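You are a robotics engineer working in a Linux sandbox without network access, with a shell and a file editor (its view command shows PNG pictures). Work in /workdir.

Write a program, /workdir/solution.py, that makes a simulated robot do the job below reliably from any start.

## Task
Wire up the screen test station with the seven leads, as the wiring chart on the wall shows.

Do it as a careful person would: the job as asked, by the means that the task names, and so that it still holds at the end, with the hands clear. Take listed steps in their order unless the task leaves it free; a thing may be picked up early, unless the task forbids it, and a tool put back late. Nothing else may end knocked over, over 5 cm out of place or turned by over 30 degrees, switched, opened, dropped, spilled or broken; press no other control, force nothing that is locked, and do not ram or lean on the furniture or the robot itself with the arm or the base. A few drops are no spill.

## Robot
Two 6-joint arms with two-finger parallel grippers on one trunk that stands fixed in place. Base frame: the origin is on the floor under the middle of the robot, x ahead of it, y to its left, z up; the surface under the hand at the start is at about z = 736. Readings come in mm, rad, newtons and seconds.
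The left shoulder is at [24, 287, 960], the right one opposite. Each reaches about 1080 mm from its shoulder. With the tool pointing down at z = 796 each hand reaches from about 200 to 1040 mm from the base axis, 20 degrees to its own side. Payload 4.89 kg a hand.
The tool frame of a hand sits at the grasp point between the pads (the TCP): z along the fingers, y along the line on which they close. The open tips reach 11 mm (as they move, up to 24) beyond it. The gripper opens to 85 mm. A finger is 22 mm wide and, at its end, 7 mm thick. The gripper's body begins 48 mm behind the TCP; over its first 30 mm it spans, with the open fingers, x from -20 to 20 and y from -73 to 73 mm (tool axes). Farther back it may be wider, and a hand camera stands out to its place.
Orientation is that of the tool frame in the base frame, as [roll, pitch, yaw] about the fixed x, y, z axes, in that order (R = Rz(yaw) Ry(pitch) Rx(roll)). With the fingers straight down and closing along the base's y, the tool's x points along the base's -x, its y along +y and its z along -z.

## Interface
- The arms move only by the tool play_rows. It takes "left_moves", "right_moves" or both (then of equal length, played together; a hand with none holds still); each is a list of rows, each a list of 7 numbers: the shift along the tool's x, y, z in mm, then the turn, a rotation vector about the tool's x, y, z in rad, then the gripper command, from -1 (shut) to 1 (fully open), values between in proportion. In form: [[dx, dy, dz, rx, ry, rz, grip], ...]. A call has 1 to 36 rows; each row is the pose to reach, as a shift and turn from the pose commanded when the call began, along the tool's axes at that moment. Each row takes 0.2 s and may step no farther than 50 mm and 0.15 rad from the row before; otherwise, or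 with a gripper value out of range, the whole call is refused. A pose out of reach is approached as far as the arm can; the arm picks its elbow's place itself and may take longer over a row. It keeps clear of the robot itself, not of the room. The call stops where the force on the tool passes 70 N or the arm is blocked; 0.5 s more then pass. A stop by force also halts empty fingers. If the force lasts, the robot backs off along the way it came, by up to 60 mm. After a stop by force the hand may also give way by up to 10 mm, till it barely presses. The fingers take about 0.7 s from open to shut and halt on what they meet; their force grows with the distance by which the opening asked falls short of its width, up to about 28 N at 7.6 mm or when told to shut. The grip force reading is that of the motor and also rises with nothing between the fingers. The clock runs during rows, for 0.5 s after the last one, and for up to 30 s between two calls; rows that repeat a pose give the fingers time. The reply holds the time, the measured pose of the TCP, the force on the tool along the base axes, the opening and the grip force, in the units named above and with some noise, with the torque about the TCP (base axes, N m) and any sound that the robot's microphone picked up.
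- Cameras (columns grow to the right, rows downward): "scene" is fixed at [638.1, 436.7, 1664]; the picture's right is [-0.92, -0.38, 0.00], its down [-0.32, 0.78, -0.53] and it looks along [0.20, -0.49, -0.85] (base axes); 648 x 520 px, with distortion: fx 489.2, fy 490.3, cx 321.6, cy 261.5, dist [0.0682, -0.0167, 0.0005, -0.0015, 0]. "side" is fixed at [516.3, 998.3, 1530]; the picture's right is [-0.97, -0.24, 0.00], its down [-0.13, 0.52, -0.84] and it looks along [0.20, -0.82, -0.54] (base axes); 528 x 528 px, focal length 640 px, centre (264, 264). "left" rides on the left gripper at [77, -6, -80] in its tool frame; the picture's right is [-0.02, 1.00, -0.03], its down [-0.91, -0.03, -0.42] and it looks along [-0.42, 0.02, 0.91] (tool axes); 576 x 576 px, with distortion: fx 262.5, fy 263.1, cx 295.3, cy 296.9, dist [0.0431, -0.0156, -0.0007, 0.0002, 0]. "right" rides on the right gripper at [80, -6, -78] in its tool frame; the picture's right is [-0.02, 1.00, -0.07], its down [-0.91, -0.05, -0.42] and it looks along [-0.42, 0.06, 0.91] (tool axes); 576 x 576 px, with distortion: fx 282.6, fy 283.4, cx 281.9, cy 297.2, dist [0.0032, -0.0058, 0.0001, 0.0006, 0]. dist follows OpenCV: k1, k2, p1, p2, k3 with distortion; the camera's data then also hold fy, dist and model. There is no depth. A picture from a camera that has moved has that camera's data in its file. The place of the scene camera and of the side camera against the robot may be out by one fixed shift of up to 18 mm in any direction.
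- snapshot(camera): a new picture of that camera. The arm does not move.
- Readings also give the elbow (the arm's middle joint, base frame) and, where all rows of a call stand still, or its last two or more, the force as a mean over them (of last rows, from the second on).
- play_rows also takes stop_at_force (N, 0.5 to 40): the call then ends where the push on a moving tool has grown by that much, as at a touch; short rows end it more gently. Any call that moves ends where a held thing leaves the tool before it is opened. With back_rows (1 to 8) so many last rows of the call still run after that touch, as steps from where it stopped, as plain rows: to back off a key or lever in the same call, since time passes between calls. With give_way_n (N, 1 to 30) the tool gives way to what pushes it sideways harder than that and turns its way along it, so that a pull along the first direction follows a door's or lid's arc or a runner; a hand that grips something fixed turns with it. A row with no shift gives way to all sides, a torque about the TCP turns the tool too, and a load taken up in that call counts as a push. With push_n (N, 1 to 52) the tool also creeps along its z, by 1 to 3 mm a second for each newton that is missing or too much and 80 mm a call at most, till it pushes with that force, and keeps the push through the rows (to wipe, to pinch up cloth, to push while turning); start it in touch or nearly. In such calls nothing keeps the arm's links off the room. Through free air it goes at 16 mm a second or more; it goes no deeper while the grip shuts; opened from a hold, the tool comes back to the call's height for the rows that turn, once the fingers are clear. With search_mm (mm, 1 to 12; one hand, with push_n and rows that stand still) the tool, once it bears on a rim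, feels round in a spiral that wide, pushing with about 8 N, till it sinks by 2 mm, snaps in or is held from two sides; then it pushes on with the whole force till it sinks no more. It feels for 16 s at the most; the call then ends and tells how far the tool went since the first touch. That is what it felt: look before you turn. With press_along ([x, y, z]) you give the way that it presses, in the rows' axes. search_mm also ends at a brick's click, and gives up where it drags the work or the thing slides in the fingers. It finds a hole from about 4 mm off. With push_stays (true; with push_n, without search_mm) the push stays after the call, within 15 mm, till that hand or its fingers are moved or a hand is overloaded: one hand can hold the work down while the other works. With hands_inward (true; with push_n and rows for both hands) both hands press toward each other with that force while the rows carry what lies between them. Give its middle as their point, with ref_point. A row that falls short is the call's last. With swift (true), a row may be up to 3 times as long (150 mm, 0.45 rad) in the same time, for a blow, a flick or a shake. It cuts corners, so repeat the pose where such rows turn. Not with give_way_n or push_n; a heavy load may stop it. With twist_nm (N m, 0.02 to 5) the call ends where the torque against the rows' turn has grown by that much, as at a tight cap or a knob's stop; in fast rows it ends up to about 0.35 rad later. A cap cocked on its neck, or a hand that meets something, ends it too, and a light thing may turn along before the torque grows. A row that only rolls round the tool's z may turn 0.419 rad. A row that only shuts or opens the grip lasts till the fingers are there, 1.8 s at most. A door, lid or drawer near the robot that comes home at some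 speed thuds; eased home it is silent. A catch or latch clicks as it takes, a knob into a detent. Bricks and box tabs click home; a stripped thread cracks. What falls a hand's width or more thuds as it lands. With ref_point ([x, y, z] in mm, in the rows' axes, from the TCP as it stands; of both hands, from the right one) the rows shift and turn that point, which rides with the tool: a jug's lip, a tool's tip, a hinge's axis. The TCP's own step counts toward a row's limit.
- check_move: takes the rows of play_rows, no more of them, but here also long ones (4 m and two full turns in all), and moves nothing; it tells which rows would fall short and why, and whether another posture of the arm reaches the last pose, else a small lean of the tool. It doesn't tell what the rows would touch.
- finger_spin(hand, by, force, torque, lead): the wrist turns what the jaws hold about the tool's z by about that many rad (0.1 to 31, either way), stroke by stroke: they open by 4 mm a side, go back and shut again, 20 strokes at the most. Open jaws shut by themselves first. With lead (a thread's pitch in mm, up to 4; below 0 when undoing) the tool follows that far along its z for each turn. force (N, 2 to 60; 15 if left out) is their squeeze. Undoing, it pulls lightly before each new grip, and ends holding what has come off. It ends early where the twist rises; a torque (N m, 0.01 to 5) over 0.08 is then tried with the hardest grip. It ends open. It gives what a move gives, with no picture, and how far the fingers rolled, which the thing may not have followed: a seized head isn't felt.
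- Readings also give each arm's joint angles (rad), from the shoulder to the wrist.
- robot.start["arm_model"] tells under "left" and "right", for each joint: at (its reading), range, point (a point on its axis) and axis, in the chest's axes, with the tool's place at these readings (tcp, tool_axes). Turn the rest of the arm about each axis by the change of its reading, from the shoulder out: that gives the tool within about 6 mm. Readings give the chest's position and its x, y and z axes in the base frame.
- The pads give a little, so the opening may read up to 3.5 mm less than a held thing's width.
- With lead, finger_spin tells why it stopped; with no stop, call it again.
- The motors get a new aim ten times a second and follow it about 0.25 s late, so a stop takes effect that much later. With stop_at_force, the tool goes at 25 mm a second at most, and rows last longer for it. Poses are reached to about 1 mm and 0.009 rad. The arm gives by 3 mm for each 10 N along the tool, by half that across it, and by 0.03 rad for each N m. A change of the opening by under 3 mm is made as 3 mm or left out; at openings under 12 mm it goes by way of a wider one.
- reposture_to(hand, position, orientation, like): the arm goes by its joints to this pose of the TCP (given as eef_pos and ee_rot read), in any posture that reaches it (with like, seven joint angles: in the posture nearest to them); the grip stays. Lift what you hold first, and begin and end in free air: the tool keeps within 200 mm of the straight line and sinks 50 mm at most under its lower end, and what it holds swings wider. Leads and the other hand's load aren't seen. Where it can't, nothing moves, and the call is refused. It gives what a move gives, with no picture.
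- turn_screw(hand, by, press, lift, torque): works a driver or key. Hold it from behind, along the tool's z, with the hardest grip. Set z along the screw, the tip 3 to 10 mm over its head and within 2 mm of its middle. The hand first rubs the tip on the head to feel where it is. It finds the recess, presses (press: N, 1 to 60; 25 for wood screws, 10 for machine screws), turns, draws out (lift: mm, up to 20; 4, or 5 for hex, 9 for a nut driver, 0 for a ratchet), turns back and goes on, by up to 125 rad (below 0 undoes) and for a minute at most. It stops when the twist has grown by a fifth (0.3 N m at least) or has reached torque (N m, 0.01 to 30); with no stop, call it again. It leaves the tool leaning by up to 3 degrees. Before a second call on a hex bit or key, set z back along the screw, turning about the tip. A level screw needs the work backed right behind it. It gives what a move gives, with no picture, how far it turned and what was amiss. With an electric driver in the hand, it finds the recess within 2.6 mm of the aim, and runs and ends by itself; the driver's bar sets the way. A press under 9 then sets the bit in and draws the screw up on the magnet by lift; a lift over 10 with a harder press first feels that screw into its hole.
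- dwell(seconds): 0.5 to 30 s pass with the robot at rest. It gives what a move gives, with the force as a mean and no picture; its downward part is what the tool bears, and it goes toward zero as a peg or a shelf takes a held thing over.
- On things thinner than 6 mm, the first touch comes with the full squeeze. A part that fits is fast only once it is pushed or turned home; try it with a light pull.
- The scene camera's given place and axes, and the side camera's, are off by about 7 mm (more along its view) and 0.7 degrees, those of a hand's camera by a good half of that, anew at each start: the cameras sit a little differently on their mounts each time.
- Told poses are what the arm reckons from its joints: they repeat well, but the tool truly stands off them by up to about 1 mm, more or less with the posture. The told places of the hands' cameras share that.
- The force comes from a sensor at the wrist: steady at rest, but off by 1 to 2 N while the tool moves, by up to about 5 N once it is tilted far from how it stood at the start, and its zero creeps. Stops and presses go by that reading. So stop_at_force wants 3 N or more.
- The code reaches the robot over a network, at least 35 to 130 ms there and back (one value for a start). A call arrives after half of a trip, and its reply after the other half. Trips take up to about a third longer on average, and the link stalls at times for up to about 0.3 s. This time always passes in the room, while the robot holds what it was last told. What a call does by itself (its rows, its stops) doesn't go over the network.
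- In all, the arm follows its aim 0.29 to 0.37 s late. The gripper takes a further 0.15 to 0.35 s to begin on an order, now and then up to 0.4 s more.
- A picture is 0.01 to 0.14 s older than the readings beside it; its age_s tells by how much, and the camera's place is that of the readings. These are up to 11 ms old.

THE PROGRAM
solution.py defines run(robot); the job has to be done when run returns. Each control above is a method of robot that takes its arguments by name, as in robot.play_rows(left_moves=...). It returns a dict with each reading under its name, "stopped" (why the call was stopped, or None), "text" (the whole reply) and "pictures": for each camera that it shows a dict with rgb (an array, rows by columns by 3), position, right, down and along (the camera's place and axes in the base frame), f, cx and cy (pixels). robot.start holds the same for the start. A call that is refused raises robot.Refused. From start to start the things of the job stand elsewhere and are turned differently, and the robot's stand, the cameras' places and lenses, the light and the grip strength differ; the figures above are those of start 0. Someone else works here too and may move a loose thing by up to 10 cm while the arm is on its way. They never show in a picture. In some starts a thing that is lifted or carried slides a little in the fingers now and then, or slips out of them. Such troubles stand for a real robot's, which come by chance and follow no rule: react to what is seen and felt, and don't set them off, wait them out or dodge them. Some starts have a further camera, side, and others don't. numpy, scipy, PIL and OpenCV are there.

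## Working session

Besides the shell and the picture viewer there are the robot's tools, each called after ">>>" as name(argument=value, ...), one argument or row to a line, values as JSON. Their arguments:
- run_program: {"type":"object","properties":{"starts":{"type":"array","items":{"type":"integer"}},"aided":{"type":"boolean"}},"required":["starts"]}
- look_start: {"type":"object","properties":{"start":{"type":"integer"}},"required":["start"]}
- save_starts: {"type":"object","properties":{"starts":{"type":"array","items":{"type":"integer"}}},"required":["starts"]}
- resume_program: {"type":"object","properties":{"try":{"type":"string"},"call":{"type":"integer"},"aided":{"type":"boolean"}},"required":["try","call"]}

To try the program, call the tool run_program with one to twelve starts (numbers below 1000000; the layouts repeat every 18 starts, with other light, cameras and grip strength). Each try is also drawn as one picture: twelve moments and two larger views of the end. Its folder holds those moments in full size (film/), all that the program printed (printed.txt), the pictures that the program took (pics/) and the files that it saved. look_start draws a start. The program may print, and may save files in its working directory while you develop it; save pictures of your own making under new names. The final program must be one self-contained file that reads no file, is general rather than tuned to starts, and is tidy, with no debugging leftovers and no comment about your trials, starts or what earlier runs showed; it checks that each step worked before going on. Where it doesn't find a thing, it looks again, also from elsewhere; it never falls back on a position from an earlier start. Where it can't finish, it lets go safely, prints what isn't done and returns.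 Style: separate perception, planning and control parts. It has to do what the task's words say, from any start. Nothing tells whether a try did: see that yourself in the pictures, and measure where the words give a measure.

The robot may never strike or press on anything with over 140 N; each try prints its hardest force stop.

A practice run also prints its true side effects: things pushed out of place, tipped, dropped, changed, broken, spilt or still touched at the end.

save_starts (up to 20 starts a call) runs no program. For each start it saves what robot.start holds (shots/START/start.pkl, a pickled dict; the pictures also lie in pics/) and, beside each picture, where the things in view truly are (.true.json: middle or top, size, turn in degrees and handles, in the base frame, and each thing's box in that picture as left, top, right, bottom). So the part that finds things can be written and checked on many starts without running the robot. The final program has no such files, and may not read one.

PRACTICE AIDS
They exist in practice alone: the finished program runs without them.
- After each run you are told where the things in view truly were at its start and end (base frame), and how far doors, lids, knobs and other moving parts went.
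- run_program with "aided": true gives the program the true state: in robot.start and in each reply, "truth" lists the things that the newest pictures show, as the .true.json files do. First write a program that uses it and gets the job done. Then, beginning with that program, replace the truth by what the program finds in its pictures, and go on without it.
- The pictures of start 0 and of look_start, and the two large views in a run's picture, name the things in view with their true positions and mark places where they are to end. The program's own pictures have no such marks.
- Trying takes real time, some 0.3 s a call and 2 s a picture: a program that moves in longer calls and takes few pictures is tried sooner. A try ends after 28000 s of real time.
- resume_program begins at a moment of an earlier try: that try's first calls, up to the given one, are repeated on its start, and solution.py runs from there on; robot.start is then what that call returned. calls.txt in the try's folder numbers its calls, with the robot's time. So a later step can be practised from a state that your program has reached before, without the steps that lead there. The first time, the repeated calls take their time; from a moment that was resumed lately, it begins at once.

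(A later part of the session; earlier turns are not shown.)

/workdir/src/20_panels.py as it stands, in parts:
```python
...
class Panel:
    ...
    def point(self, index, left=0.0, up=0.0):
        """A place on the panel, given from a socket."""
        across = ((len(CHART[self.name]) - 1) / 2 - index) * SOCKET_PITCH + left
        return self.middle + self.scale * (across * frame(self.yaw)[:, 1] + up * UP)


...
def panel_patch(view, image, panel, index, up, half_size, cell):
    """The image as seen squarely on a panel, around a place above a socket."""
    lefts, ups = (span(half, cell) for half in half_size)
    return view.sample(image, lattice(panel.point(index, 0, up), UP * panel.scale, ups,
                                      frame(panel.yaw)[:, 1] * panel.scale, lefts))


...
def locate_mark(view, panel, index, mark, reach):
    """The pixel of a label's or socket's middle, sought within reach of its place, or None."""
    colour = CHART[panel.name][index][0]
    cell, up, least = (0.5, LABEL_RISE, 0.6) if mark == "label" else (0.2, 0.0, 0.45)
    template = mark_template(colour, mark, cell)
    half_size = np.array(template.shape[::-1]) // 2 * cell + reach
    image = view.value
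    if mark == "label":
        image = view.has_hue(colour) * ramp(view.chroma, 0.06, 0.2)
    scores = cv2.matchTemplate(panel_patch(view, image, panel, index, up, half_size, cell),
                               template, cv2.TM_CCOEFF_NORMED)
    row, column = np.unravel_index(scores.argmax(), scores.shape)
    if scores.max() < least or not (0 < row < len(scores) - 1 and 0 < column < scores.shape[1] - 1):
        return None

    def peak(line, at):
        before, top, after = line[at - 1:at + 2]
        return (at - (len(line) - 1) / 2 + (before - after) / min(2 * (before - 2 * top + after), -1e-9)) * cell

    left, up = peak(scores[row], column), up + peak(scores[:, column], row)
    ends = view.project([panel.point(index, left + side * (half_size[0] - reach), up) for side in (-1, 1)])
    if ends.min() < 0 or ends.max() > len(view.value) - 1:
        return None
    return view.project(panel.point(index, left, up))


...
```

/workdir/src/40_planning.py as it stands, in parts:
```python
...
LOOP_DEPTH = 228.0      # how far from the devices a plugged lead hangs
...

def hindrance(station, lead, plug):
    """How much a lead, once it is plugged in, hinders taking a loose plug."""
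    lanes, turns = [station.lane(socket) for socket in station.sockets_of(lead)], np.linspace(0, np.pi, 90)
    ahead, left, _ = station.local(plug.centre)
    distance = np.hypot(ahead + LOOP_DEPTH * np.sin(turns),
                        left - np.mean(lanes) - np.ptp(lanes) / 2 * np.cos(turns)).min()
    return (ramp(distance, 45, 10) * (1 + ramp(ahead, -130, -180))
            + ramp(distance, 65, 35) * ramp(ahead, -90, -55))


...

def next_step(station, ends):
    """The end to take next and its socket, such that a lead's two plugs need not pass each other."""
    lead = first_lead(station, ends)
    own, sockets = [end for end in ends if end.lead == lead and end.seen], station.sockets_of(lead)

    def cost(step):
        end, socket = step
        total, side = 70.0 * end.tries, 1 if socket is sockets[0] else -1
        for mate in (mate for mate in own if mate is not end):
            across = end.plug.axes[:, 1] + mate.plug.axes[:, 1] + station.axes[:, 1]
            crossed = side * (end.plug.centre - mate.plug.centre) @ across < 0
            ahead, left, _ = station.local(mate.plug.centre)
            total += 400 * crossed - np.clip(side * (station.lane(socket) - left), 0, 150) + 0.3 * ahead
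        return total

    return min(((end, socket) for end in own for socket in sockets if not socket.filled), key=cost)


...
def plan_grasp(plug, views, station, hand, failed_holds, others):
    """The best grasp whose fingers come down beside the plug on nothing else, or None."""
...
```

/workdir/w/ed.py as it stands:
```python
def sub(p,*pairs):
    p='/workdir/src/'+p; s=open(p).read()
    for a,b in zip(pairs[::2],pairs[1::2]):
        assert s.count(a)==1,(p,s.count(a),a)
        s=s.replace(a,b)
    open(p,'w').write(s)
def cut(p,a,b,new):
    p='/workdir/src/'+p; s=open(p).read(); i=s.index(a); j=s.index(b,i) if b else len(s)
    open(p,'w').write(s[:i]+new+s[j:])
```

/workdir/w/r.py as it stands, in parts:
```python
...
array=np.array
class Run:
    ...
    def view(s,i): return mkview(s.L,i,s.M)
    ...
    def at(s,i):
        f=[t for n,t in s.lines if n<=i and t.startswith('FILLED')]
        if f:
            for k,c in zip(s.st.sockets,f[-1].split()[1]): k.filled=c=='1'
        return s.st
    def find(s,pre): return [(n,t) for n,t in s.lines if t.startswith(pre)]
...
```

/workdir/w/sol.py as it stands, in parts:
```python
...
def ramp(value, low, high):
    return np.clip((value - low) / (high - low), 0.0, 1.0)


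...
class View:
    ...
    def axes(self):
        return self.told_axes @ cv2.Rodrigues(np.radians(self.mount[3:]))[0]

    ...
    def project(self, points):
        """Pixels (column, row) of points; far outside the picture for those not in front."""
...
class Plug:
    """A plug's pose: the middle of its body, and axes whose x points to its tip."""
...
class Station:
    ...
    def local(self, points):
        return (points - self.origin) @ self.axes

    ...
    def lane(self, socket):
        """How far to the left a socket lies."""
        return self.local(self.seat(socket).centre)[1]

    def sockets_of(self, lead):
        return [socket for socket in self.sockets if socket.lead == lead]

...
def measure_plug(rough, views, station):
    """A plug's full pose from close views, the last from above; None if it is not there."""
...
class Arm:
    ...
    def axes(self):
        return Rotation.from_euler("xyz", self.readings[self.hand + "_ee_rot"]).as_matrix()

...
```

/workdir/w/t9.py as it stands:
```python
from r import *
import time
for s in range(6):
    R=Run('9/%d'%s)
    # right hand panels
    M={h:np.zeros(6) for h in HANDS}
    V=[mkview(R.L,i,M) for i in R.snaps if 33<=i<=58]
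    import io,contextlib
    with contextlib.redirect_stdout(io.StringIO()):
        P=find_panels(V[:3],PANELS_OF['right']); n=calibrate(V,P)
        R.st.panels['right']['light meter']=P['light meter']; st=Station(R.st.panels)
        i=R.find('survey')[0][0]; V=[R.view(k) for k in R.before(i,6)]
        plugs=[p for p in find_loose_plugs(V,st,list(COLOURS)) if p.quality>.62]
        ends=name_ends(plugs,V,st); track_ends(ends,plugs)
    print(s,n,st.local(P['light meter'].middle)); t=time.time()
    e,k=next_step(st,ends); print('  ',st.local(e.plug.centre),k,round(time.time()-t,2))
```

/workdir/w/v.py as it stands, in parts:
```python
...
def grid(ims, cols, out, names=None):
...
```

View /workdir/w/o.png

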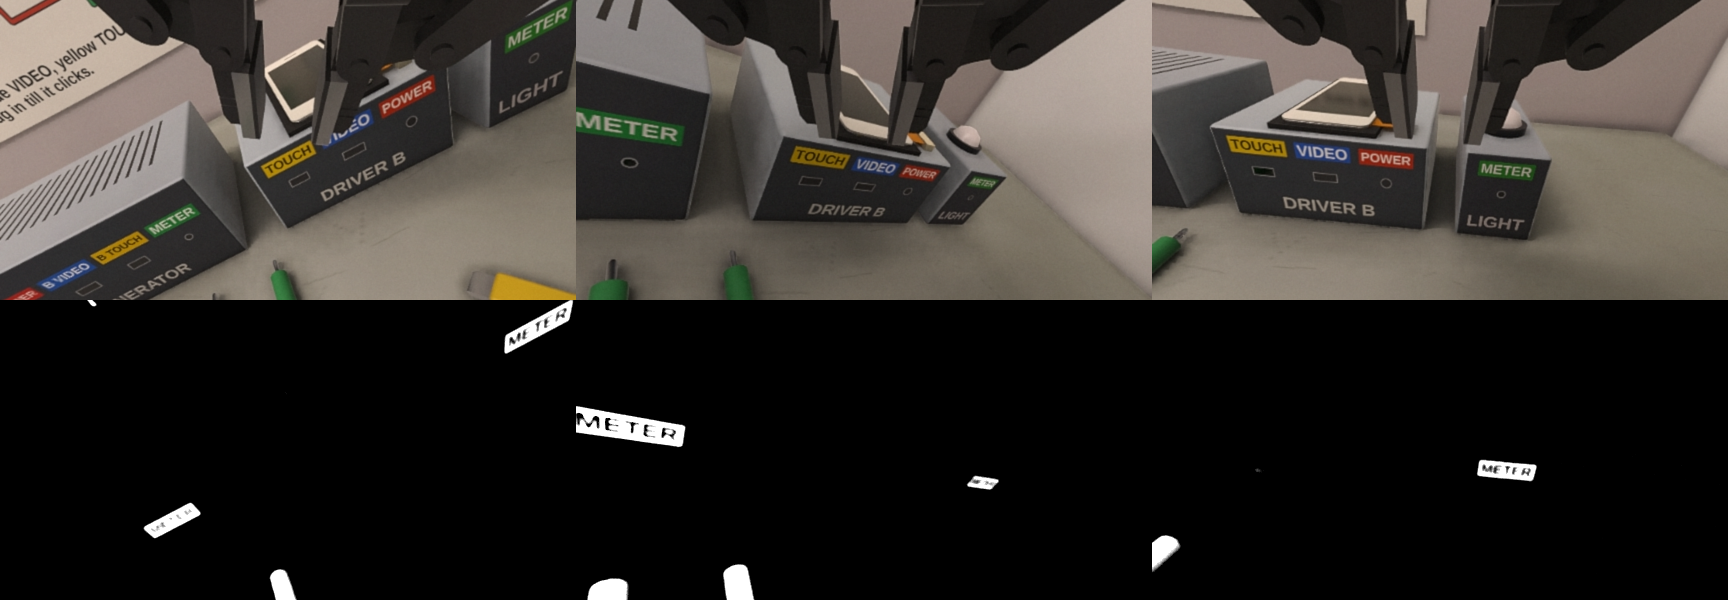

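```bash
cd /workdir/w; python3 - <<'E'
from ed import *
sub('20_panels.py','''    scores = cv2.matchTemplate(panel_patch(view, image, panel, index, up, half_size, cell),
                               template, cv2.TM_CCOEFF_NORMED)
''','''    patch = panel_patch(view, image, panel, index, up, half_size, cell)
    patch[::2, ::2] += 0.01     # a faint grain, so that a blank area matches nothing
    scores = cv2.matchTemplate(patch, template, cv2.TM_CCOEFF_NORMED)
''')
cut('40_planning.py','def hindrance','def next_step','''def hindrance(station, ends, plug):
    """How much the lead with these ends, dragged to its sockets and plugged in, hinders taking a loose plug."""
    lanes = [station.lane(socket) for socket in station.sockets_of(ends[0].lead)]
    ahead, left, _ = station.local(plug.centre)
    turns = np.linspace(0, np.pi, 90)
    distance = np.hypot(ahead + LOOP_DEPTH * np.sin(turns),
                        left - np.mean(lanes) - np.ptp(lanes) / 2 * np.cos(turns)).min()
    lanes += [station.local(end.plug.centre)[1] for end in ends]
    crossed = min(lanes) < left < max(lanes) and ahead > -LOOP_DEPTH
    return (max(ramp(distance, 45, 10), 0.4 * crossed) * (1 + ramp(ahead, -130, -180))
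            + ramp(distance, 65, 35) * ramp(ahead, -90, -55))


def first_lead(station, ends):
    """The lead to work on: one that is half in, else the first in the order that buries plugs least.
    A lead that keeps failing waits for the others."""
    leads = {end.lead: [other for other in ends if other.lead == end.lead] for end in ends if end.seen}
    ranks = {lead: (sum(end.tries for end in own) // 6, len(own), -sum(end.seen for end in own))
             for lead, own in leads.items()}
    due = [lead for lead in leads if ranks[lead] == min(ranks.values())]
    waiting = [end for lead in due for end in leads[lead]]
    harm = np.array([[hindrance(station, leads[lead], end.plug) for end in waiting] for lead in due])
    places = np.array(list(itertools.permutations(range(len(due)))))
    earlier = places[:, :, None] < places[:, None, [due.index(end.lead) for end in waiting]]
    place = places[np.sum((earlier * harm).sum(axis=1) ** 1.5, axis=1).argmin()]
    print("order", [due[k][0][0] + due[k][1][0] for k in np.argsort(place)], [(due[i][0][0] + e.lead[0][0] + e.lead[1][0], round(harm[i, j], 1)) for i in range(len(due)) for j, e in enumerate(waiting) if place[i] < place[due.index(e.lead)] and harm[i, j] > 0.45])  #D
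    return due[place.argmin()]


''')
E
python3 build.py dev; python3 t9.py
cat > t11.py <<'E'
from r import *
import time,io,contextlib
ims=[];names=[]
for a in sys.argv[1:]:
  run,_,calls=a.partition(':'); R=Run(run)
  for n,t in R.find('STEP'):
    if calls and str(n) not in calls.split(','): continue
    m=re.match(r"STEP \('(\w+)'.*?\[(.*?)\].* (\w+)$",t); 
    if not m: print(t); continue
    st=R.at(n); I=[k for k in R.snaps if k>n][:3]; V=[R.view(k) for k in I]; hand=R.L[I[0]][1]['camera']
    rough=Plug(m[1],st.point(*map(float,m[2].split()[:2]),7),np.eye(3))
    with contextlib.redirect_stdout(io.StringIO()) as f:
        p=measure_plug(rough,V,st)
        if p is None: continue
        t0=time.time(); g=plan_grasp(p,V,st,hand,[],[])
    if g and g.cost<0.7 and not calls: continue
    print(run,n,st.local(p.centre),f.getvalue().splitlines()[-1][:95],g and (g.hold,g.firm,round(g.cost,1),g.entry),round(time.time()-t0,1))
    w=V[-1]; im=np.ascontiguousarray(cv2.resize(np.clip(w.rgb*190,0,255).astype(np.uint8),None,fx=2,fy=2,interpolation=cv2.INTER_CUBIC))
    def box(pos,y0,y1,c):
        P=pos+np.array([[x,y,24] for x,y in((-11,y0),(11,y0),(11,y1),(-11,y1))])@g.axes.T
        cv2.polylines(im,[np.rint(w.project(P)*2+.5).astype(np.int32)],True,c,1)
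    if g:
        for s in(-1,1): box(g.position,s*g.opening/2,s*(g.opening/2+7),(0,0,0))
        if g.entry is not None: box(g.position+g.axes@g.entry,-7,7,(255,0,255))
    ims.append(cv2.getRectSubPix(im,(230,230),tuple(map(float,w.project(p.centre)*2)))[::-1,::-1]); names.append(f'{run}:{n}')
grid(ims,8,'o.png',names)
E
grep STEP ../runs/008_start0/debug.txt | head -3; python3 t11.py 8/0 8/1 9/0 9/1:379,588 9/3:1018,1060,1135 9/4:643,939,1326
```

```text
0 [43, 31, 5] [  -1.1 -355.4   37.8]
order ['yA', 'bA', 'yB', 'gm', 'bB', 'rA', 'rB'] [('brA', 0.6), ('brA', 0.6), ('yrA', 1.0), ('yrA', 1.2), ('yrB', 0.7), ('ygm', 0.6), ('grB', 0.5), ('grB', 1.0)]
   [-49.   70.1   7. ] yellow lead A in the driver A 0.01
1 [43, 29, 3] [  -0.6 -355.3   38.2]
order ['yA', 'bA', 'rA', 'gm', 'rB', 'bB', 'yB'] [('yrA', 0.5), ('yrA', 1.0), ('grB', 1.0), ('gyB', 1.0), ('gyB', 1.7)]
   [-111.7   63.1    7. ] yellow lead A in the driver A 0.01
2 [42, 33, 5] [  -0.7 -354.2   37.1]
order ['rA', 'bA', 'yA', 'rB', 'gm', 'bB', 'yB'] [('ryA', 0.7), ('rbB', 0.8), ('ryB', 1.0)]
   [ -1.1 151.2   7. ] red lead A in the pattern generator 0.01
3 [45, 33, 5] [  -1.1 -355.9   39.3]
order ['yA', 'bA', 'rA', 'gm', 'bB', 'rB', 'yB'] [('brA', 0.9), ('yrA', 0.5), ('yrA', 1.0), ('ryB', 0.9), ('grB', 0.8), ('grB', 0.6), ('gyB', 0.6), ('gyB', 0.8)]
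   [-43.   91.3   7. ] yellow lead A in the driver A 0.01
4 [40, 29, 5] [  -0.9 -355.5   37.3]
order ['bA', 'rA', 'yA', 'gm', 'bB', 'rB', 'yB'] [('ryA', 0.6), ('ryA', 1.0), ('byA', 1.0), ('byA', 0.6), ('brB', 0.7), ('grB', 1.0), ('grB', 0.6), ('gyB', 0.8)]
   [-23.6 260.8   7. ] blue lead A in the pattern generator 0.02
5 [40, 31, 5] [  -1.1 -355.3   38.2]
order ['yA', 'yB', 'rB', 'gm', 'bB', 'rA', 'bA'] [('rbA', 1.4), ('rbA', 0.5), ('yrA', 1.5), ('yrA', 1.4), ('rbB', 1.4), ('rbB', 0.7), ('rgm', 0.5), ('rgm', 0.9), ('yrB', 1.1), ('yrB', 0.7), ('ygm', 0.5)]
   [-44.6  73.4   7. ] yellow lead A in the driver A 0.01
[98 137s] STEP ('blue', 'B') [-52.6  -2.6   7. ] -> pattern generator right right
[138 190s] STEP ('yellow', 'A') [-49.2  69.2   7. ] -> driver A left left
[178 249s] STEP ('blue', 'A') [-47.  279.7   7. ] -> driver A left left
8/0 178 [-48.5 280.1   6.8] grasps False 0:39.4/40.2 1:31.8/32.6 2:22.8/23.6 3:68.2/63.9 4:61.2/62.0 5:3.1/3.9 6:3.3/4.1 7: (5, False, 3.1, None) 0.1
8/0 245 [-116.7  203.2    5.6] grasps True 0:43.8/28.3 1:46.5/31.9 2:42.9/28.6 3:45.4/25.7 4:47.9/19.9 5:17.7/5.4 6:16.0/4.1 7 (6, False, 4.1, array([  0., -20.,  -9.])) 0.1
8/0 306 [-84.1 124.1   6. ] grasps False 0:17.8/0.8 1:23.1/1.2 2:24.5/1.7 3:14.5/4.8 4:16.0/5.8 5:19.8/3.9 6:8.3/4.1 7:4.2/ (0, True, 0.8, array([  0.,  20., -14.])) 0.1
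8/0 327 [-83.9 124.1   5.9] grasps False 0:17.0/0.8 1:20.4/1.2 2:23.5/1.7 3:13.2/4.8 4:16.7/5.8 5:19.8/3.9 6:8.3/4.1 7:4.2/ (0, True, 0.8, array([  0. ,  20. , -13.8])) 0.1
8/0 348 [-122.7 -108.5    5.2] grasps False 0:4.3/0.8 1:6.9/1.2 2:5.9/1.7 3:6.1/4.8 4:5.0/5.8 5:4.5/3.9 6:3.9/4.1 7:3.5/4.3 8: (0, True, 0.8, array([  0. ,  20. , -13.3])) 0.1
8/0 389 [-116.7  203.     6.2] grasps True 0:40.4/28.3 1:42.8/29.7 2:41.2/27.9 3:39.1/24.0 4:39.8/19.2 5:15.5/3.9 6:13.1/4.1 7 (5, False, 3.9, array([  0. , -20. ,  -9.7])) 0.1
8/0 416 [-57.6 205.1   5.9] grasps True 0:11.2/0.8 1:11.2/1.2 2:12.8/1.7 3:15.0/4.8 4:16.7/5.8 5:36.7/3.9 6:39.1/5.6 7:53.4 (0, True, 0.8, array([  0. , -20. , -14.5])) 0.1
8/0 455 [-84.2 124.1   5.8] grasps False 0:51.3/1.3 1:49.6/1.5 2:46.1/1.8 3:37.3/31.1 4:17.2/8.9 5:28.6/3.9 6:34.6/4.1 7:36 (0, True, 1.3, array([  0. ,  34. , -13.6])) 0.1
8/0 524 [-109.2 -244.6    5.9] grasps False 0:59.8/27.0 1:69.5/25.6 2:71.6/23.3 3:51.9/35.1 4:55.5/40.0 5:58.3/29.9 6:55.6/42. (13, False, 5.5, array([  0. ,  20. , -10.2])) 0.1
8/0 635 [-69.1 -74.8   4.6] grasps True 0:11.6/0.8 1:7.0/1.2 2:3.0/1.7 3:31.7/4.8 4:31.8/5.8 5:4.6/3.9 6:4.8/4.1 7:5.0/4.3  (0, True, 0.8, array([  0. ,  20. , -12.5])) 0.1
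8/0 679 [-109.  -139.9    5.1] grasps True 0:61.3/10.5 1:67.8/18.1 2:77.0/57.4 3:41.8/25.0 4:26.7/13.8 5:73.9/51.8 6:66.8/59.8 (12, False, 5.3, array([ 0. , 20. , -8.8])) 0.1
8/0 706 [-147.5  -99.8    7.3] grasps True 0:6.6/1.1 1:11.3/1.8 2:18.4/8.7 3:7.7/4.9 4:34.0/29.8 5:105.3/61.5 6:100.4/92.9 7:6 (0, True, 1.1, array([  0. , -10. , -16.1])) 0.1
8/0 733 [-154.1 -147.7    5.9] grasps True 0:18.3/0.8 1:11.4/1.2 2:6.0/1.7 3:29.8/4.8 4:44.5/20.6 5:40.1/42.4 6:38.1/38.2 7:46 (0, True, 0.8, array([  0. , -20. , -14.6])) 0.1
8/1 178 [-109.5   79.2    6.7] grasps False 0:37.7/38.5 1:36.5/35.8 2:28.9/28.9 3:42.0/42.8 4:26.1/25.4 5:7.5/8.3 6:3.8/4.6 7: (6, False, 3.8, None) 0.1
8/1 205 [-104.   146.6    5.2] grasps False 0:1.5/1.3 1:9.9/8.1 2:17.9/16.0 3:4.0/4.8 4:5.0/5.8 5:53.2/39.4 6:50.5/31.8 7:43.2 (0, True, 1.3, array([  0. , -20. , -12.9])) 0.1
8/1 275 [ -51.7 -374.6    5.1] grasps False 0:17.5/18.3 1:25.3/26.1 2:35.9/36.7 3:4.0/4.8 4:5.0/5.8 5:60.8/61.6 6:45.6/46.4 7: (3, False, 4.0, None) 0.1
8/1 299 [-94.9 339.2   9.1] grasps False 0:26.4/6.0 1:26.1/6.4 2:23.6/6.1 3:26.6/5.5 4:11.6/5.8 5:3.8/3.9 6:3.3/4.1 7:4.2/4 (6, False, 3.3, None) 0.1
8/1 353 [-90.2 -42.6   5.8] grasps False 0:14.5/13.1 1:8.4/7.8 2:4.5/3.9 3:47.0/36.8 4:46.5/37.8 5:3.1/3.9 6:3.3/4.1 7:3.5/ (5, False, 3.1, None) 0.1
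8/1 421 [-89.  -69.9   5.2] grasps False 0:3.6/0.8 1:11.3/1.2 2:21.2/1.7 3:4.0/4.8 4:5.0/5.8 5:24.5/3.9 6:34.0/4.5 7:19.8/4 (0, True, 0.8, array([  0., -20., -13.])) 0.1
8/1 462 [ -81.4 -364.7    5.5] grasps False 0:59.8/59.1 1:53.6/53.0 2:47.5/46.9 3:68.9/69.0 4:69.9/70.7 5:20.5/15.5 6:33.1/18. (10, False, 4.9, array([  0. , -20. ,  -7.5])) 0.1
8/1 483 [-151.2 -189.6    6. ] grasps False 0:22.1/15.6 1:18.0/14.4 2:14.5/14.1 3:42.2/9.6 4:31.3/8.8 5:3.1/3.9 6:3.3/4.1 7:3. (5, False, 3.1, None) 0.1
8/1 556 [ -59.4 -369.6    6.1] grasps False 0:31.4/32.2 1:41.3/42.1 2:52.0/52.8 3:15.7/16.5 4:5.0/5.8 5:60.8/61.6 6:44.8/45.6  (4, False, 5.0, None) 0.1
8/1 583 [ -99.5 -249.4    5.8] grasps True 0:12.7/0.8 1:15.3/1.2 2:16.7/1.7 3:16.0/4.8 4:17.0/5.8 5:38.2/5.4 6:27.3/4.1 7:12.9 (0, True, 0.8, array([  0. , -20. , -13.6])) 0.1
9/0 341 [ -54.2 -206.1    4.6] grasps True 0:1.5/0.8 1:1.9/1.2 2:2.4/1.7 3:5.5/4.8 4:9.5/8.8 5:7.5/3.9 6:6.3/4.1 7:5.0/4.3 8:5 (0, True, 0.8, array([  0. , -20. , -11.6])) 0.1
9/0 385 [-49.1 280.2   7. ] grasps False 0:40.9/39.5 1:32.6/33.4 2:23.5/23.6 3:68.2/65.4 4:61.2/62.0 5:3.1/3.9 6:3.3/4.1 7: (5, False, 3.1, None) 0.1
9/0 414 [-122.5  218.2    5.3] grasps False 0:8.7/0.8 1:4.7/1.2 2:3.0/1.7 3:27.3/4.8 4:34.1/5.8 5:3.1/3.9 6:3.3/4.1 7:3.5/4.3  (0, True, 0.8, array([  0. ,  20. , -12.4])) 0.1
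9/0 505 [-110.2  -43.9    4.3] grasps False 0:39.4/4.5 1:39.1/4.2 2:38.1/5.3 3:42.7/4.8 4:33.4/5.8 5:8.1/3.9 6:3.9/4.1 7:3.5/4 (7, False, 3.5, None) 0.1
9/0 725 [-21.8 255.    6.3] grasps False 5:16.1/6.9 6:11.8/4.1 7:10.8/4.3 8:14.4/4.5 9:12.4/4.7 10:10.9/4.9 11:12.3/5.1 12: (6, False, 4.1, array([  0., -20.,  -9.])) 0.1
9/0 846 [-341.6 -181.7    5.8] grasps False 0:3.0/3.8 1:3.4/4.2 2:3.9/4.7 3:4.0/4.8 4:5.0/5.8 5:3.1/3.9 6:3.3/4.1 7:3.5/4.3 8: (0, False, 3.0, None) 0.1
9/0 996 [-170.3 -275.1    6.2] grasps False 0:54.0/5.9 1:48.6/7.8 2:38.1/7.5 3:55.2/18.0 4:40.9/12.4 5:10.4/3.9 6:3.3/4.1 7:3. (6, False, 3.3, None) 0.1
9/0 1025 [-226.2 -333.     5.1] grasps False 0:3.0/3.8 1:3.4/4.2 2:3.9/4.7 3:4.0/4.8 4:5.0/5.8 5:3.1/3.9 6:3.3/4.1 7:3.5/4.3 8: (0, False, 3.0, None) 0.1
9/0 1141 [-165.9 -400.8    5.5] grasps False 0:0.7/0.8 1:1.2/1.2 2:1.6/1.7 3:4.0/4.8 4:5.0/5.8 5:3.1/3.9 6:3.3/4.1 7:3.5/4.3 8: (0, True, 0.7, None) 0.1
9/1 379 [ -51.2 -373.9    5.5] grasps False 0:17.5/18.3 1:28.9/29.7 2:35.9/36.7 3:4.0/4.8 4:8.0/8.8 5:61.5/60.8 6:42.6/41.2 7: (3, False, 4.0, None) 0.1
9/1 588 [-117.8  -44.9    5.7] grasps False 0:17.4/10.9 1:22.0/17.7 2:24.2/19.9 3:4.0/4.8 4:5.0/5.8 5:24.0/22.4 6:14.2/9.7 7:2 (3, False, 4.0, None) 0.1
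9/3 1018 [-150.1 -223.9    5.8] grasps False 0:30.6/0.8 1:31.7/6.3 2:31.0/12.6 3:17.1/4.8 4:8.6/5.8 5:19.2/5.1 6:31.0/10.5 7:39 (0, True, 0.8, array([  0., -20., -13.])) 0.1
9/3 1060 [-189.1 -219.4    5.3] grasps False 0:36.3/25.2 1:24.8/16.9 2:9.6/2.6 3:67.9/17.9 4:47.5/19.3 5:3.1/3.9 6:3.3/4.1 7:3. (2, True, 2.6, array([  0. ,  20. , -13.4])) 0.1
9/3 1135 [-183.2 -186.2    5.8] grasps False 0:34.2/34.3 1:20.1/20.1 2:8.1/8.2 3:78.9/67.5 4:77.3/71.1 5:3.1/3.9 6:3.3/4.1 7:3. (5, False, 3.1, None) 0.1
9/4 643 [-54.3 261.    6.5] grasps False 0:4.4/2.3 1:12.0/6.3 2:22.0/12.5 3:4.7/5.5 4:5.0/5.8 5:14.7/9.7 6:6.9/4.8 7:3.5/4. (0, True, 2.3, array([  0. , -20. , -13.4])) 0.2
9/4 939 [-269.2 -209.5    5.2] grasps False 0:6.6/6.6 1:16.5/15.1 2:26.3/27.1 3:4.0/4.8 4:5.0/5.8 5:67.3/67.4 6:66.1/65.3 7:59 (3, False, 4.0, None) 0.1
9/4 1326 [-134.1 -284.7    6.2] grasps False 0:27.7/23.4 1:27.9/23.6 2:29.1/24.8 3:17.1/16.5 4:5.0/5.8 5:17.5/18.3 6:18.1/18.9  (9, False, 3.9, None) 0.2
```

View /workdir/w/o.png

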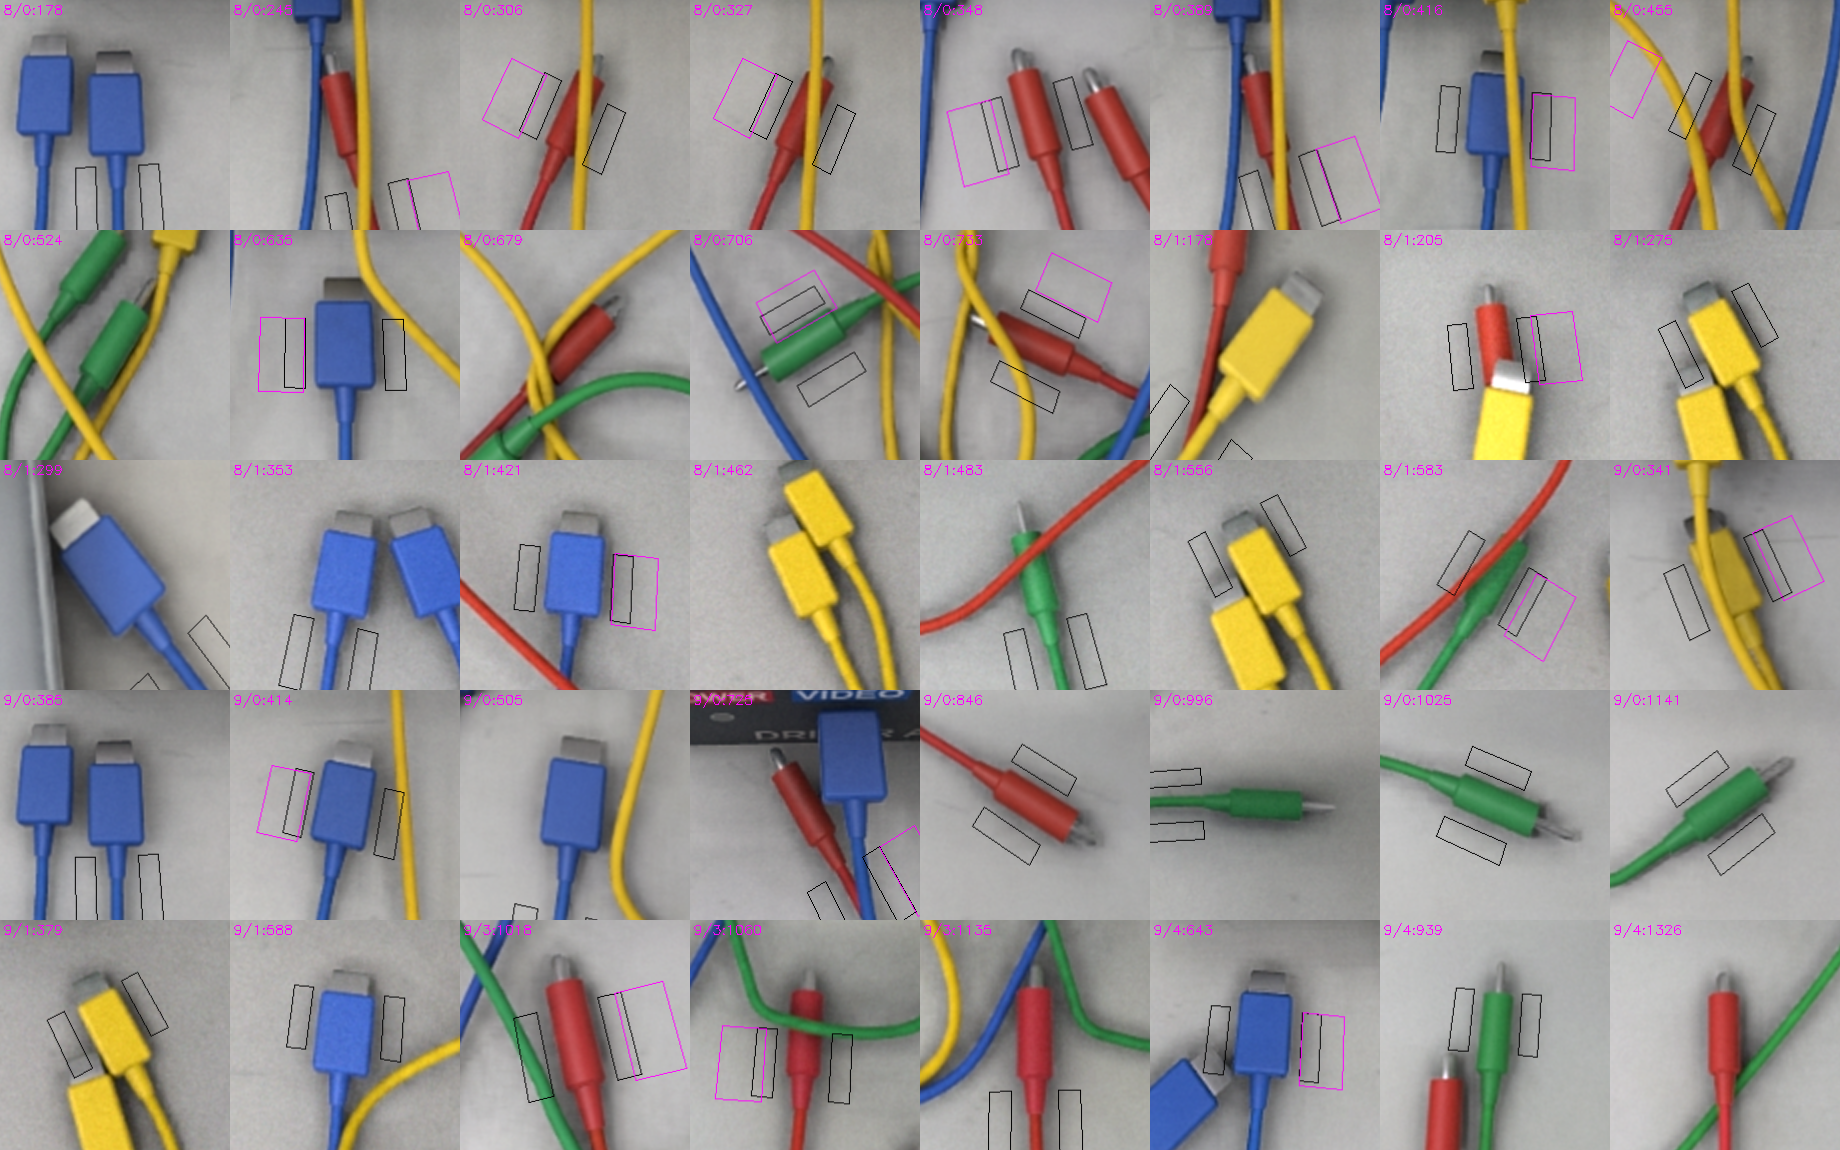

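```bash
cd /workdir && wc -l src/* && cat src/00_head.py src/10_geometry.py src/20_panels.py
```

```text
   28 src/00_head.py
  138 src/10_geometry.py
  162 src/20_panels.py
  194 src/30_leads.py
  189 src/35_station.py
  248 src/40_planning.py
  210 src/50_control.py
  234 src/60_job.py
 1403 total
"""Wire up the screen test station: seven leads, fourteen plugs, each pushed in till it clicks.

Parts: geometry, perception (panels, leads), planning, control, and the job itself.
Lengths are in mm, angles in degrees unless named otherwise, points in the base frame.
"""
import functools
import itertools
from dataclasses import dataclass, field, replace

import cv2
import numpy as np
from scipy import ndimage, optimize
from scipy.spatial.transform import Rotation

HANDS = ("left", "right")
UP = np.array([0.0, 0.0, 1.0])

# Hue and saturation of each lead colour once the table is balanced to white.
COLOURS = {"red": (2, 0.68), "yellow": (46, 0.76), "green": (134, 0.56), "blue": (222, 0.67)}

# The wiring chart: each device's sockets from left to right. Equal entries share a lead.
CHART = {
    "driver A": (("red", "A"), ("blue", "A"), ("yellow", "A")),
    "pattern generator": (("yellow", "A"), ("blue", "A"), ("red", "A"), ("red", "B"),
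                          ("blue", "B"), ("yellow", "B"), ("green", "meter")),
    "driver B": (("yellow", "B"), ("blue", "B"), ("red", "B")),
    "light meter": (("green", "meter"),),
}


# --------------------------------------------------------------------------------------
# Geometry
# --------------------------------------------------------------------------------------

def frame(yaw=0.0, pitch=0.0, roll=0.0):
    """Axes whose x heads along yaw and rises by pitch, rolled about that x."""
    return Rotation.from_euler("ZYX", [yaw, -pitch, roll], degrees=True).as_matrix()


def tool_frame(yaw=0.0, pitch=0.0, roll=0.0):
    """Tool axes with the fingers down, leaning forward by pitch, and the camera behind."""
    return frame(yaw, pitch, roll) @ np.diag([-1.0, 1.0, -1.0])


def wrap(angle):
    return (angle + 180.0) % 360.0 - 180.0


def ramp(value, low, high):
    return np.clip((value - low) / (high - low), 0.0, 1.0)


def lattice(origin, row_axis, rows, column_axis, columns):
    """A plane of points, rows by columns."""
    return (np.asarray(origin, float) + np.multiply.outer(rows, row_axis)[:, None]
            + np.multiply.outer(columns, column_axis)[None])


def span(half, cell=1.0):
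    """Evenly spaced offsets from -half to half."""
    return np.arange(-round(half / cell), round(half / cell) + 1) * cell


def hull_distance(corners, points):
    """How far 2D points lie outside the convex hull of the corners; negative inside."""
    hull = corners[cv2.convexHull(corners.astype(np.float32), returnPoints=False).ravel()]
    edges = np.roll(hull, -1, axis=0) - hull
    normals = edges[:, ::-1] * [1, -1] / np.maximum(np.linalg.norm(edges, axis=1, keepdims=True), 1e-9)
    return (points @ normals.T - np.sum(normals * hull, axis=1)).max(axis=-1)


def fingertip_reach(opening):
    """How far the fingertips stand beyond the TCP."""
    return 24.3 - 13.3 * (opening / 85.0) ** 2.6


def side_of(hand):
    return 1.0 if hand == "left" else -1.0


def from_shoulder(hand, position, axes):
    """Where the wrist stands from the arm's first axis, for a pose of the tool."""
    return position - 242.0 * axes[:, 2] - [60.0, 420.0 * side_of(hand), 960.0]


def overreach(hand, position, axes):
    """How far poses of the tool lie beyond the arm's easy reach; negative within it."""
    x, y, z = np.moveaxis(from_shoulder(hand, position, axes), -1, 0)
    out = np.sqrt(np.maximum(x * x + y * y - 134.0 ** 2, 0.0))
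    return np.hypot(out + 100.0 * axes[2, 2], z - 100.0 * axes[0, 2]) - 790.0


def gripper_parts(position, axes, opening):
    """Corner points of convex shapes that cover the pads, the fingers' links and the body."""
    end, gap = fingertip_reach(opening), opening / 2
    pad = [(11.3, gap, end), (11.3, gap + 8, end), (11.3, gap, end - 38), (14, gap + 22, end - 38)]
    links = [(14, gap + 3, end - 34), (16, gap + 45, end - 34), (20, gap + 1, end - 45),
             (20, 5, -75), (20, 80, -75), (20, 80, -45)]
    body = [(20, -1, -52), (20, 40, -52), (38, -1, -100), (38, 40, -100)]
    return [position + np.array([(edge * x, side * y, z) for x, y, z in part for edge in (-1, 1)]) @ axes.T
            for part in (pad, links, body) for side in (-1, 1)]


class View:
    """A hand camera's picture, balanced to a white table, with its lens and pose.

    mount is the camera's correction (shift, then rotation vector, in its own axes). All
    views of one camera share that array, so calibrating it corrects them all. gripper lists
    the corner points of the convex parts that hide some of the picture.
    """

    def __init__(self, picture, mount, gripper=()):
        self.mount = mount
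        self.told_position = np.array(picture["position"], float)
        self.told_axes = np.column_stack([picture[key] for key in ("right", "down", "along")])
        self.focal = np.array([picture["f"], picture.get("fy", picture["f"])], float)
        self.centre = np.array([picture["cx"], picture["cy"]], float) - 0.5
        self.distortion = np.array(picture.get("dist", np.zeros(5)), float)
        rgb = np.asarray(picture["rgb"], np.float32)
        some = rgb[::4, ::4].reshape(-1, 3)
        high, low = some.max(axis=1), some.min(axis=1)
        grey = (high >= np.percentile(high, 55)) & (high - low < 0.3 * high)
        self.rgb = rgb / np.maximum(np.median(some[grey] if grey.any() else some, axis=0), 1.0)
        self.hue, saturation, self.value = cv2.split(cv2.cvtColor(self.rgb, cv2.COLOR_RGB2HSV))
        self.chroma = saturation * self.value
        purity = self.chroma / (self.value + 0.02)
        self.masks = {colour: self.has_hue(colour) * ramp(purity / pure, 0.25, 0.8)
                      for colour, (_, pure) in COLOURS.items()}
        self.coloured = np.minimum(sum(self.masks.values()), 1.0)
        self.clear = np.ones_like(self.value)
        for corners in gripper:
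            self.blank(self.clear, corners)
        self.busy = np.maximum(self.coloured, ramp(self.value, 0.55, 0.4))

    @property
    def position(self):
        return self.told_position + self.told_axes @ self.mount[:3]

    @property
    def axes(self):
        return self.told_axes @ cv2.Rodrigues(np.radians(self.mount[3:]))[0]

    def has_hue(self, colour):
        width = 22.0 if colour in ("red", "yellow") else 38.0
        return ramp(np.abs(wrap(self.hue - COLOURS[colour][0])), width + 4, width - 4)

    def project(self, points):
        """Pixels (column, row) of points; far outside the picture for those not in front."""
        local = (np.asarray(points, float) - self.position) @ self.axes
        depth = np.maximum(local[..., 2], 1e-3)
        x, y = np.clip(local[..., 0] / depth, -3, 3), np.clip(local[..., 1] / depth, -3, 3)
        k1, k2, p1, p2, k3 = self.distortion
        r = np.minimum(x * x + y * y, 2.6)
        scale = 1 + r * (k1 + r * (k2 + r * k3))
        bent = np.stack([x * scale + 2 * p1 * x * y + p2 * (r + 2 * x * x),
                         y * scale + 2 * p2 * x * y + p1 * (r + 2 * y * y)], axis=-1)
        return bent * self.focal + self.centre

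    def blank(self, image, corners):
        """Zero the image where the convex solid with these corners appears."""
        cv2.fillConvexPoly(image, cv2.convexHull(np.rint(self.project(corners)).astype(np.int32)), 0.0)

    def sample(self, image, points):
        """The image's values at a plane of points; zero outside the picture."""
        pixels = self.project(points).astype(np.float32)
        return cv2.remap(np.asarray(image, np.float32), pixels, None, cv2.INTER_LINEAR)


# --------------------------------------------------------------------------------------
# Perception: the devices' front panels
# --------------------------------------------------------------------------------------

SOCKET_PITCH = 40.0
LABEL_SIZE = (35.2, 11.0)
LABEL_RISE = 18.0


@dataclass(eq=False)
class Panel:
    """A device's front: the middle of its row of sockets, the heading into it, its scale."""
    name: str
    middle: np.ndarray
    yaw: float
    scale: float = 1.0

    def point(self, index, left=0.0, up=0.0):
        """A place on the panel, given from a socket."""
        across = ((len(CHART[self.name]) - 1) / 2 - index) * SOCKET_PITCH + left
        return self.middle + self.scale * (across * frame(self.yaw)[:, 1] + up * UP)


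def label_volume(views, xs, ys, zs):
    """For each colour, the log of how much each place looks like a label on a dark panel."""
    total = np.zeros((len(zs), len(xs), len(ys), len(COLOURS) + 1), np.float32)
    below = int(round(LABEL_SIZE[1] / (zs[1] - zs[0])))
    for view in views:
        tinted = ramp(view.chroma, 0.09, 0.2)
        layers = [view.has_hue(colour) * tinted for colour in COLOURS]
        image = np.dstack(layers + [np.ones_like(tinted), ramp(view.value, 0.7, 0.5) * (1 - tinted)])
        seen = np.array([view.sample(image, lattice(z * UP, [1, 0, 0], xs, [0, 1, 0], ys)) for z in zs])
        seen[below:, ..., :-2] *= seen[:-below, ..., -1:]
        total[below:] += seen[below:, ..., :-1]
    mean = total[..., :-1] / np.maximum(total[..., -1:], 2.0)
    mean = ndimage.uniform_filter(mean ** 2, (3, 1, int(LABEL_SIZE[0] / (ys[1] - ys[0])) | 1, 1))
    return dict(zip(COLOURS, np.moveaxis(np.log(mean + 0.01), -1, 0)))


def find_panels(views, names):
    """Rough panels by name, from the chart's label colours; None if one is not seen."""
    step = 4.0
    xs, ys, zs = np.arange(660, 1040, step), np.arange(-620, 560, step), np.arange(745, 860, 3.0)
    volume = label_volume(views, xs, ys, zs)

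    def best(name, yaws, allowed):
        found = (0.0, None)
        for yaw in yaws:
            blank = Panel(name, np.zeros(3), yaw)
            score = allowed * np.exp(np.mean([
                np.roll(volume[colour], -np.rint(blank.point(index)[:2] / step).astype(int), (1, 2))
                for index, (colour, _) in enumerate(CHART[name])], axis=0))
            k, i, j = np.unravel_index(score.argmax(), score.shape)
            if score.max() > max(found[0], 0.08):
                found = (score.max(), Panel(name, np.array([xs[i], ys[j], zs[k] - LABEL_RISE]), yaw))
        print(name, round(float(found[0]), 2), found[1])  #D
        return found[1]

    def beside(panel, index, side):
        offset = (lattice(np.zeros(3), [1, 0, 0], xs, [0, 1, 0], ys) - panel.point(index)) @ frame(panel.yaw)
        level = np.abs(zs - LABEL_RISE - panel.middle[2])[:, None, None] < 1
        return level & (np.abs(offset[..., 0]) < 30) & (np.abs(side * offset[..., 1] - 130) < 80)

    panels = {"pattern generator": best("pattern generator", np.arange(-16, 17, 2.0), True)}
    for name, neighbour, side in (("driver A", "pattern generator", 1),
                                  ("driver B", "pattern generator", -1), ("light meter", "driver B", -1)):
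        known = panels.get(neighbour)
        if name in names and known is not None:
            end = 0 if side > 0 else len(CHART[neighbour]) - 1
            panels[name] = best(name, [known.yaw], beside(known, end, side))
    return {name: panels[name] for name in names} if all(panels.get(name) for name in names) else None


SOCKET_RIMS = {"red": (7.0, 7.0), "yellow": (13.6, 6.2), "green": (5.0, 5.0), "blue": (15.6, 6.2)}


def panel_patch(view, image, panel, index, up, half_size, cell):
    """The image as seen squarely on a panel, around a place above a socket."""
    lefts, ups = (span(half, cell) for half in half_size)
    return view.sample(image, lattice(panel.point(index, 0, up), UP * panel.scale, ups,
                                      frame(panel.yaw)[:, 1] * panel.scale, lefts))


def mark_template(colour, mark, cell):
    """What a socket's label or its bright rim looks like."""
    width, height = LABEL_SIZE if mark == "label" else SOCKET_RIMS[colour]
    left, up = np.meshgrid(span(width / 2 + 2.6, cell), span(height / 2 + 2.6, cell))
    if width == height:
        outside = np.hypot(left, up) - width / 2
    else:
        outside = np.maximum(np.abs(left) - width / 2, np.abs(up) - height / 2)
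    shape = ramp(outside, 0.8, -0.8) if mark == "label" else np.exp(-0.5 * (outside / 0.6) ** 2)
    return shape.astype(np.float32)


def locate_mark(view, panel, index, mark, reach):
    """The pixel of a label's or socket's middle, sought within reach of its place, or None."""
    colour = CHART[panel.name][index][0]
    cell, up, least = (0.5, LABEL_RISE, 0.6) if mark == "label" else (0.2, 0.0, 0.45)
    template = mark_template(colour, mark, cell)
    half_size = np.array(template.shape[::-1]) // 2 * cell + reach
    image = view.value
    if mark == "label":
        image = view.has_hue(colour) * ramp(view.chroma, 0.06, 0.2)
    patch = panel_patch(view, image, panel, index, up, half_size, cell)
    patch[::2, ::2] += 0.01     # a faint grain, so that a blank area matches nothing
    scores = cv2.matchTemplate(patch, template, cv2.TM_CCOEFF_NORMED)
    row, column = np.unravel_index(scores.argmax(), scores.shape)
    if scores.max() < least or not (0 < row < len(scores) - 1 and 0 < column < scores.shape[1] - 1):
        return None

    def peak(line, at):
        before, top, after = line[at - 1:at + 2]
        return (at - (len(line) - 1) / 2 + (before - after) / min(2 * (before - 2 * top + after), -1e-9)) * cell

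    left, up = peak(scores[row], column), up + peak(scores[:, column], row)
    ends = view.project([panel.point(index, left + side * (half_size[0] - reach), up) for side in (-1, 1)])
    if ends.min() < 0 or ends.max() > len(view.value) - 1:
        return None
    return view.project(panel.point(index, left, up))


def calibrate(views, panels):
    """Refine the panels and the camera's mount together; returns how often each showed a socket."""
    panels = list(panels.values())
    mount = views[0].mount

    def adopt(values):
        mount[:] = values[:6]
        for panel, own in zip(panels, values[7:].reshape(-1, 4)):
            panel.middle, panel.yaw, panel.scale = own[:3].copy(), own[3], values[6]

    def errors(values, sightings):
        adopt(values)
        heights, yaws = values[9::4], values[10::4]
        parts = [0.3 * mount / [4, 4, 6, 0.5, 0.5, 0.5], 0.2 * np.diff(heights), 0.3 * np.diff(yaws)]
        for view, marks in sightings:
            points = [panel.point(index, 0, up) for panel, index, up, _ in marks]
            parts.append((view.project(points) - [pixel for *_, pixel in marks]).ravel())
        return np.concatenate(parts)

    for mark, reach in (("label", 20.0), ("label", 8.0), ("socket", 3.0), ("socket", 1.6)):
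        sightings = []
        for view in views:
            marks = []
            for panel in panels:
                for index in range(len(CHART[panel.name])):
                    sight = panel.point(index) - view.position
                    squareness = sight @ frame(panel.yaw)[:, 0] / (sight @ sight)
                    if squareness * view.focal[0] > (0.35 if mark == "label" else 0.5):
                        pixel = locate_mark(view, panel, index, mark, reach)
                        if pixel is not None:
                            marks.append((panel, index, LABEL_RISE * (mark == "label"), pixel))
            sightings += [(view, marks)] if marks else []
        values = np.concatenate([mount, [panels[0].scale], *([*panel.middle, panel.yaw] for panel in panels)])
        fit = optimize.least_squares(errors, values, args=(sightings,), loss="soft_l1", x_scale="jac",
                                     f_scale=1.0 if mark == "label" else 0.3, max_nfev=40)
        adopt(fit.x)
    print("calib", len(fit.fun) // 2, "rms", np.sqrt(np.mean(fit.fun ** 2)).round(2), np.median(np.abs(fit.fun)).round(2), mount, round(panels[0].scale, 3), [(p.middle, round(p.yaw, 2)) for p in panels])  #D
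    return [sum(seen is panel for _, marks in sightings for seen, *_ in marks) for panel in panels]
```

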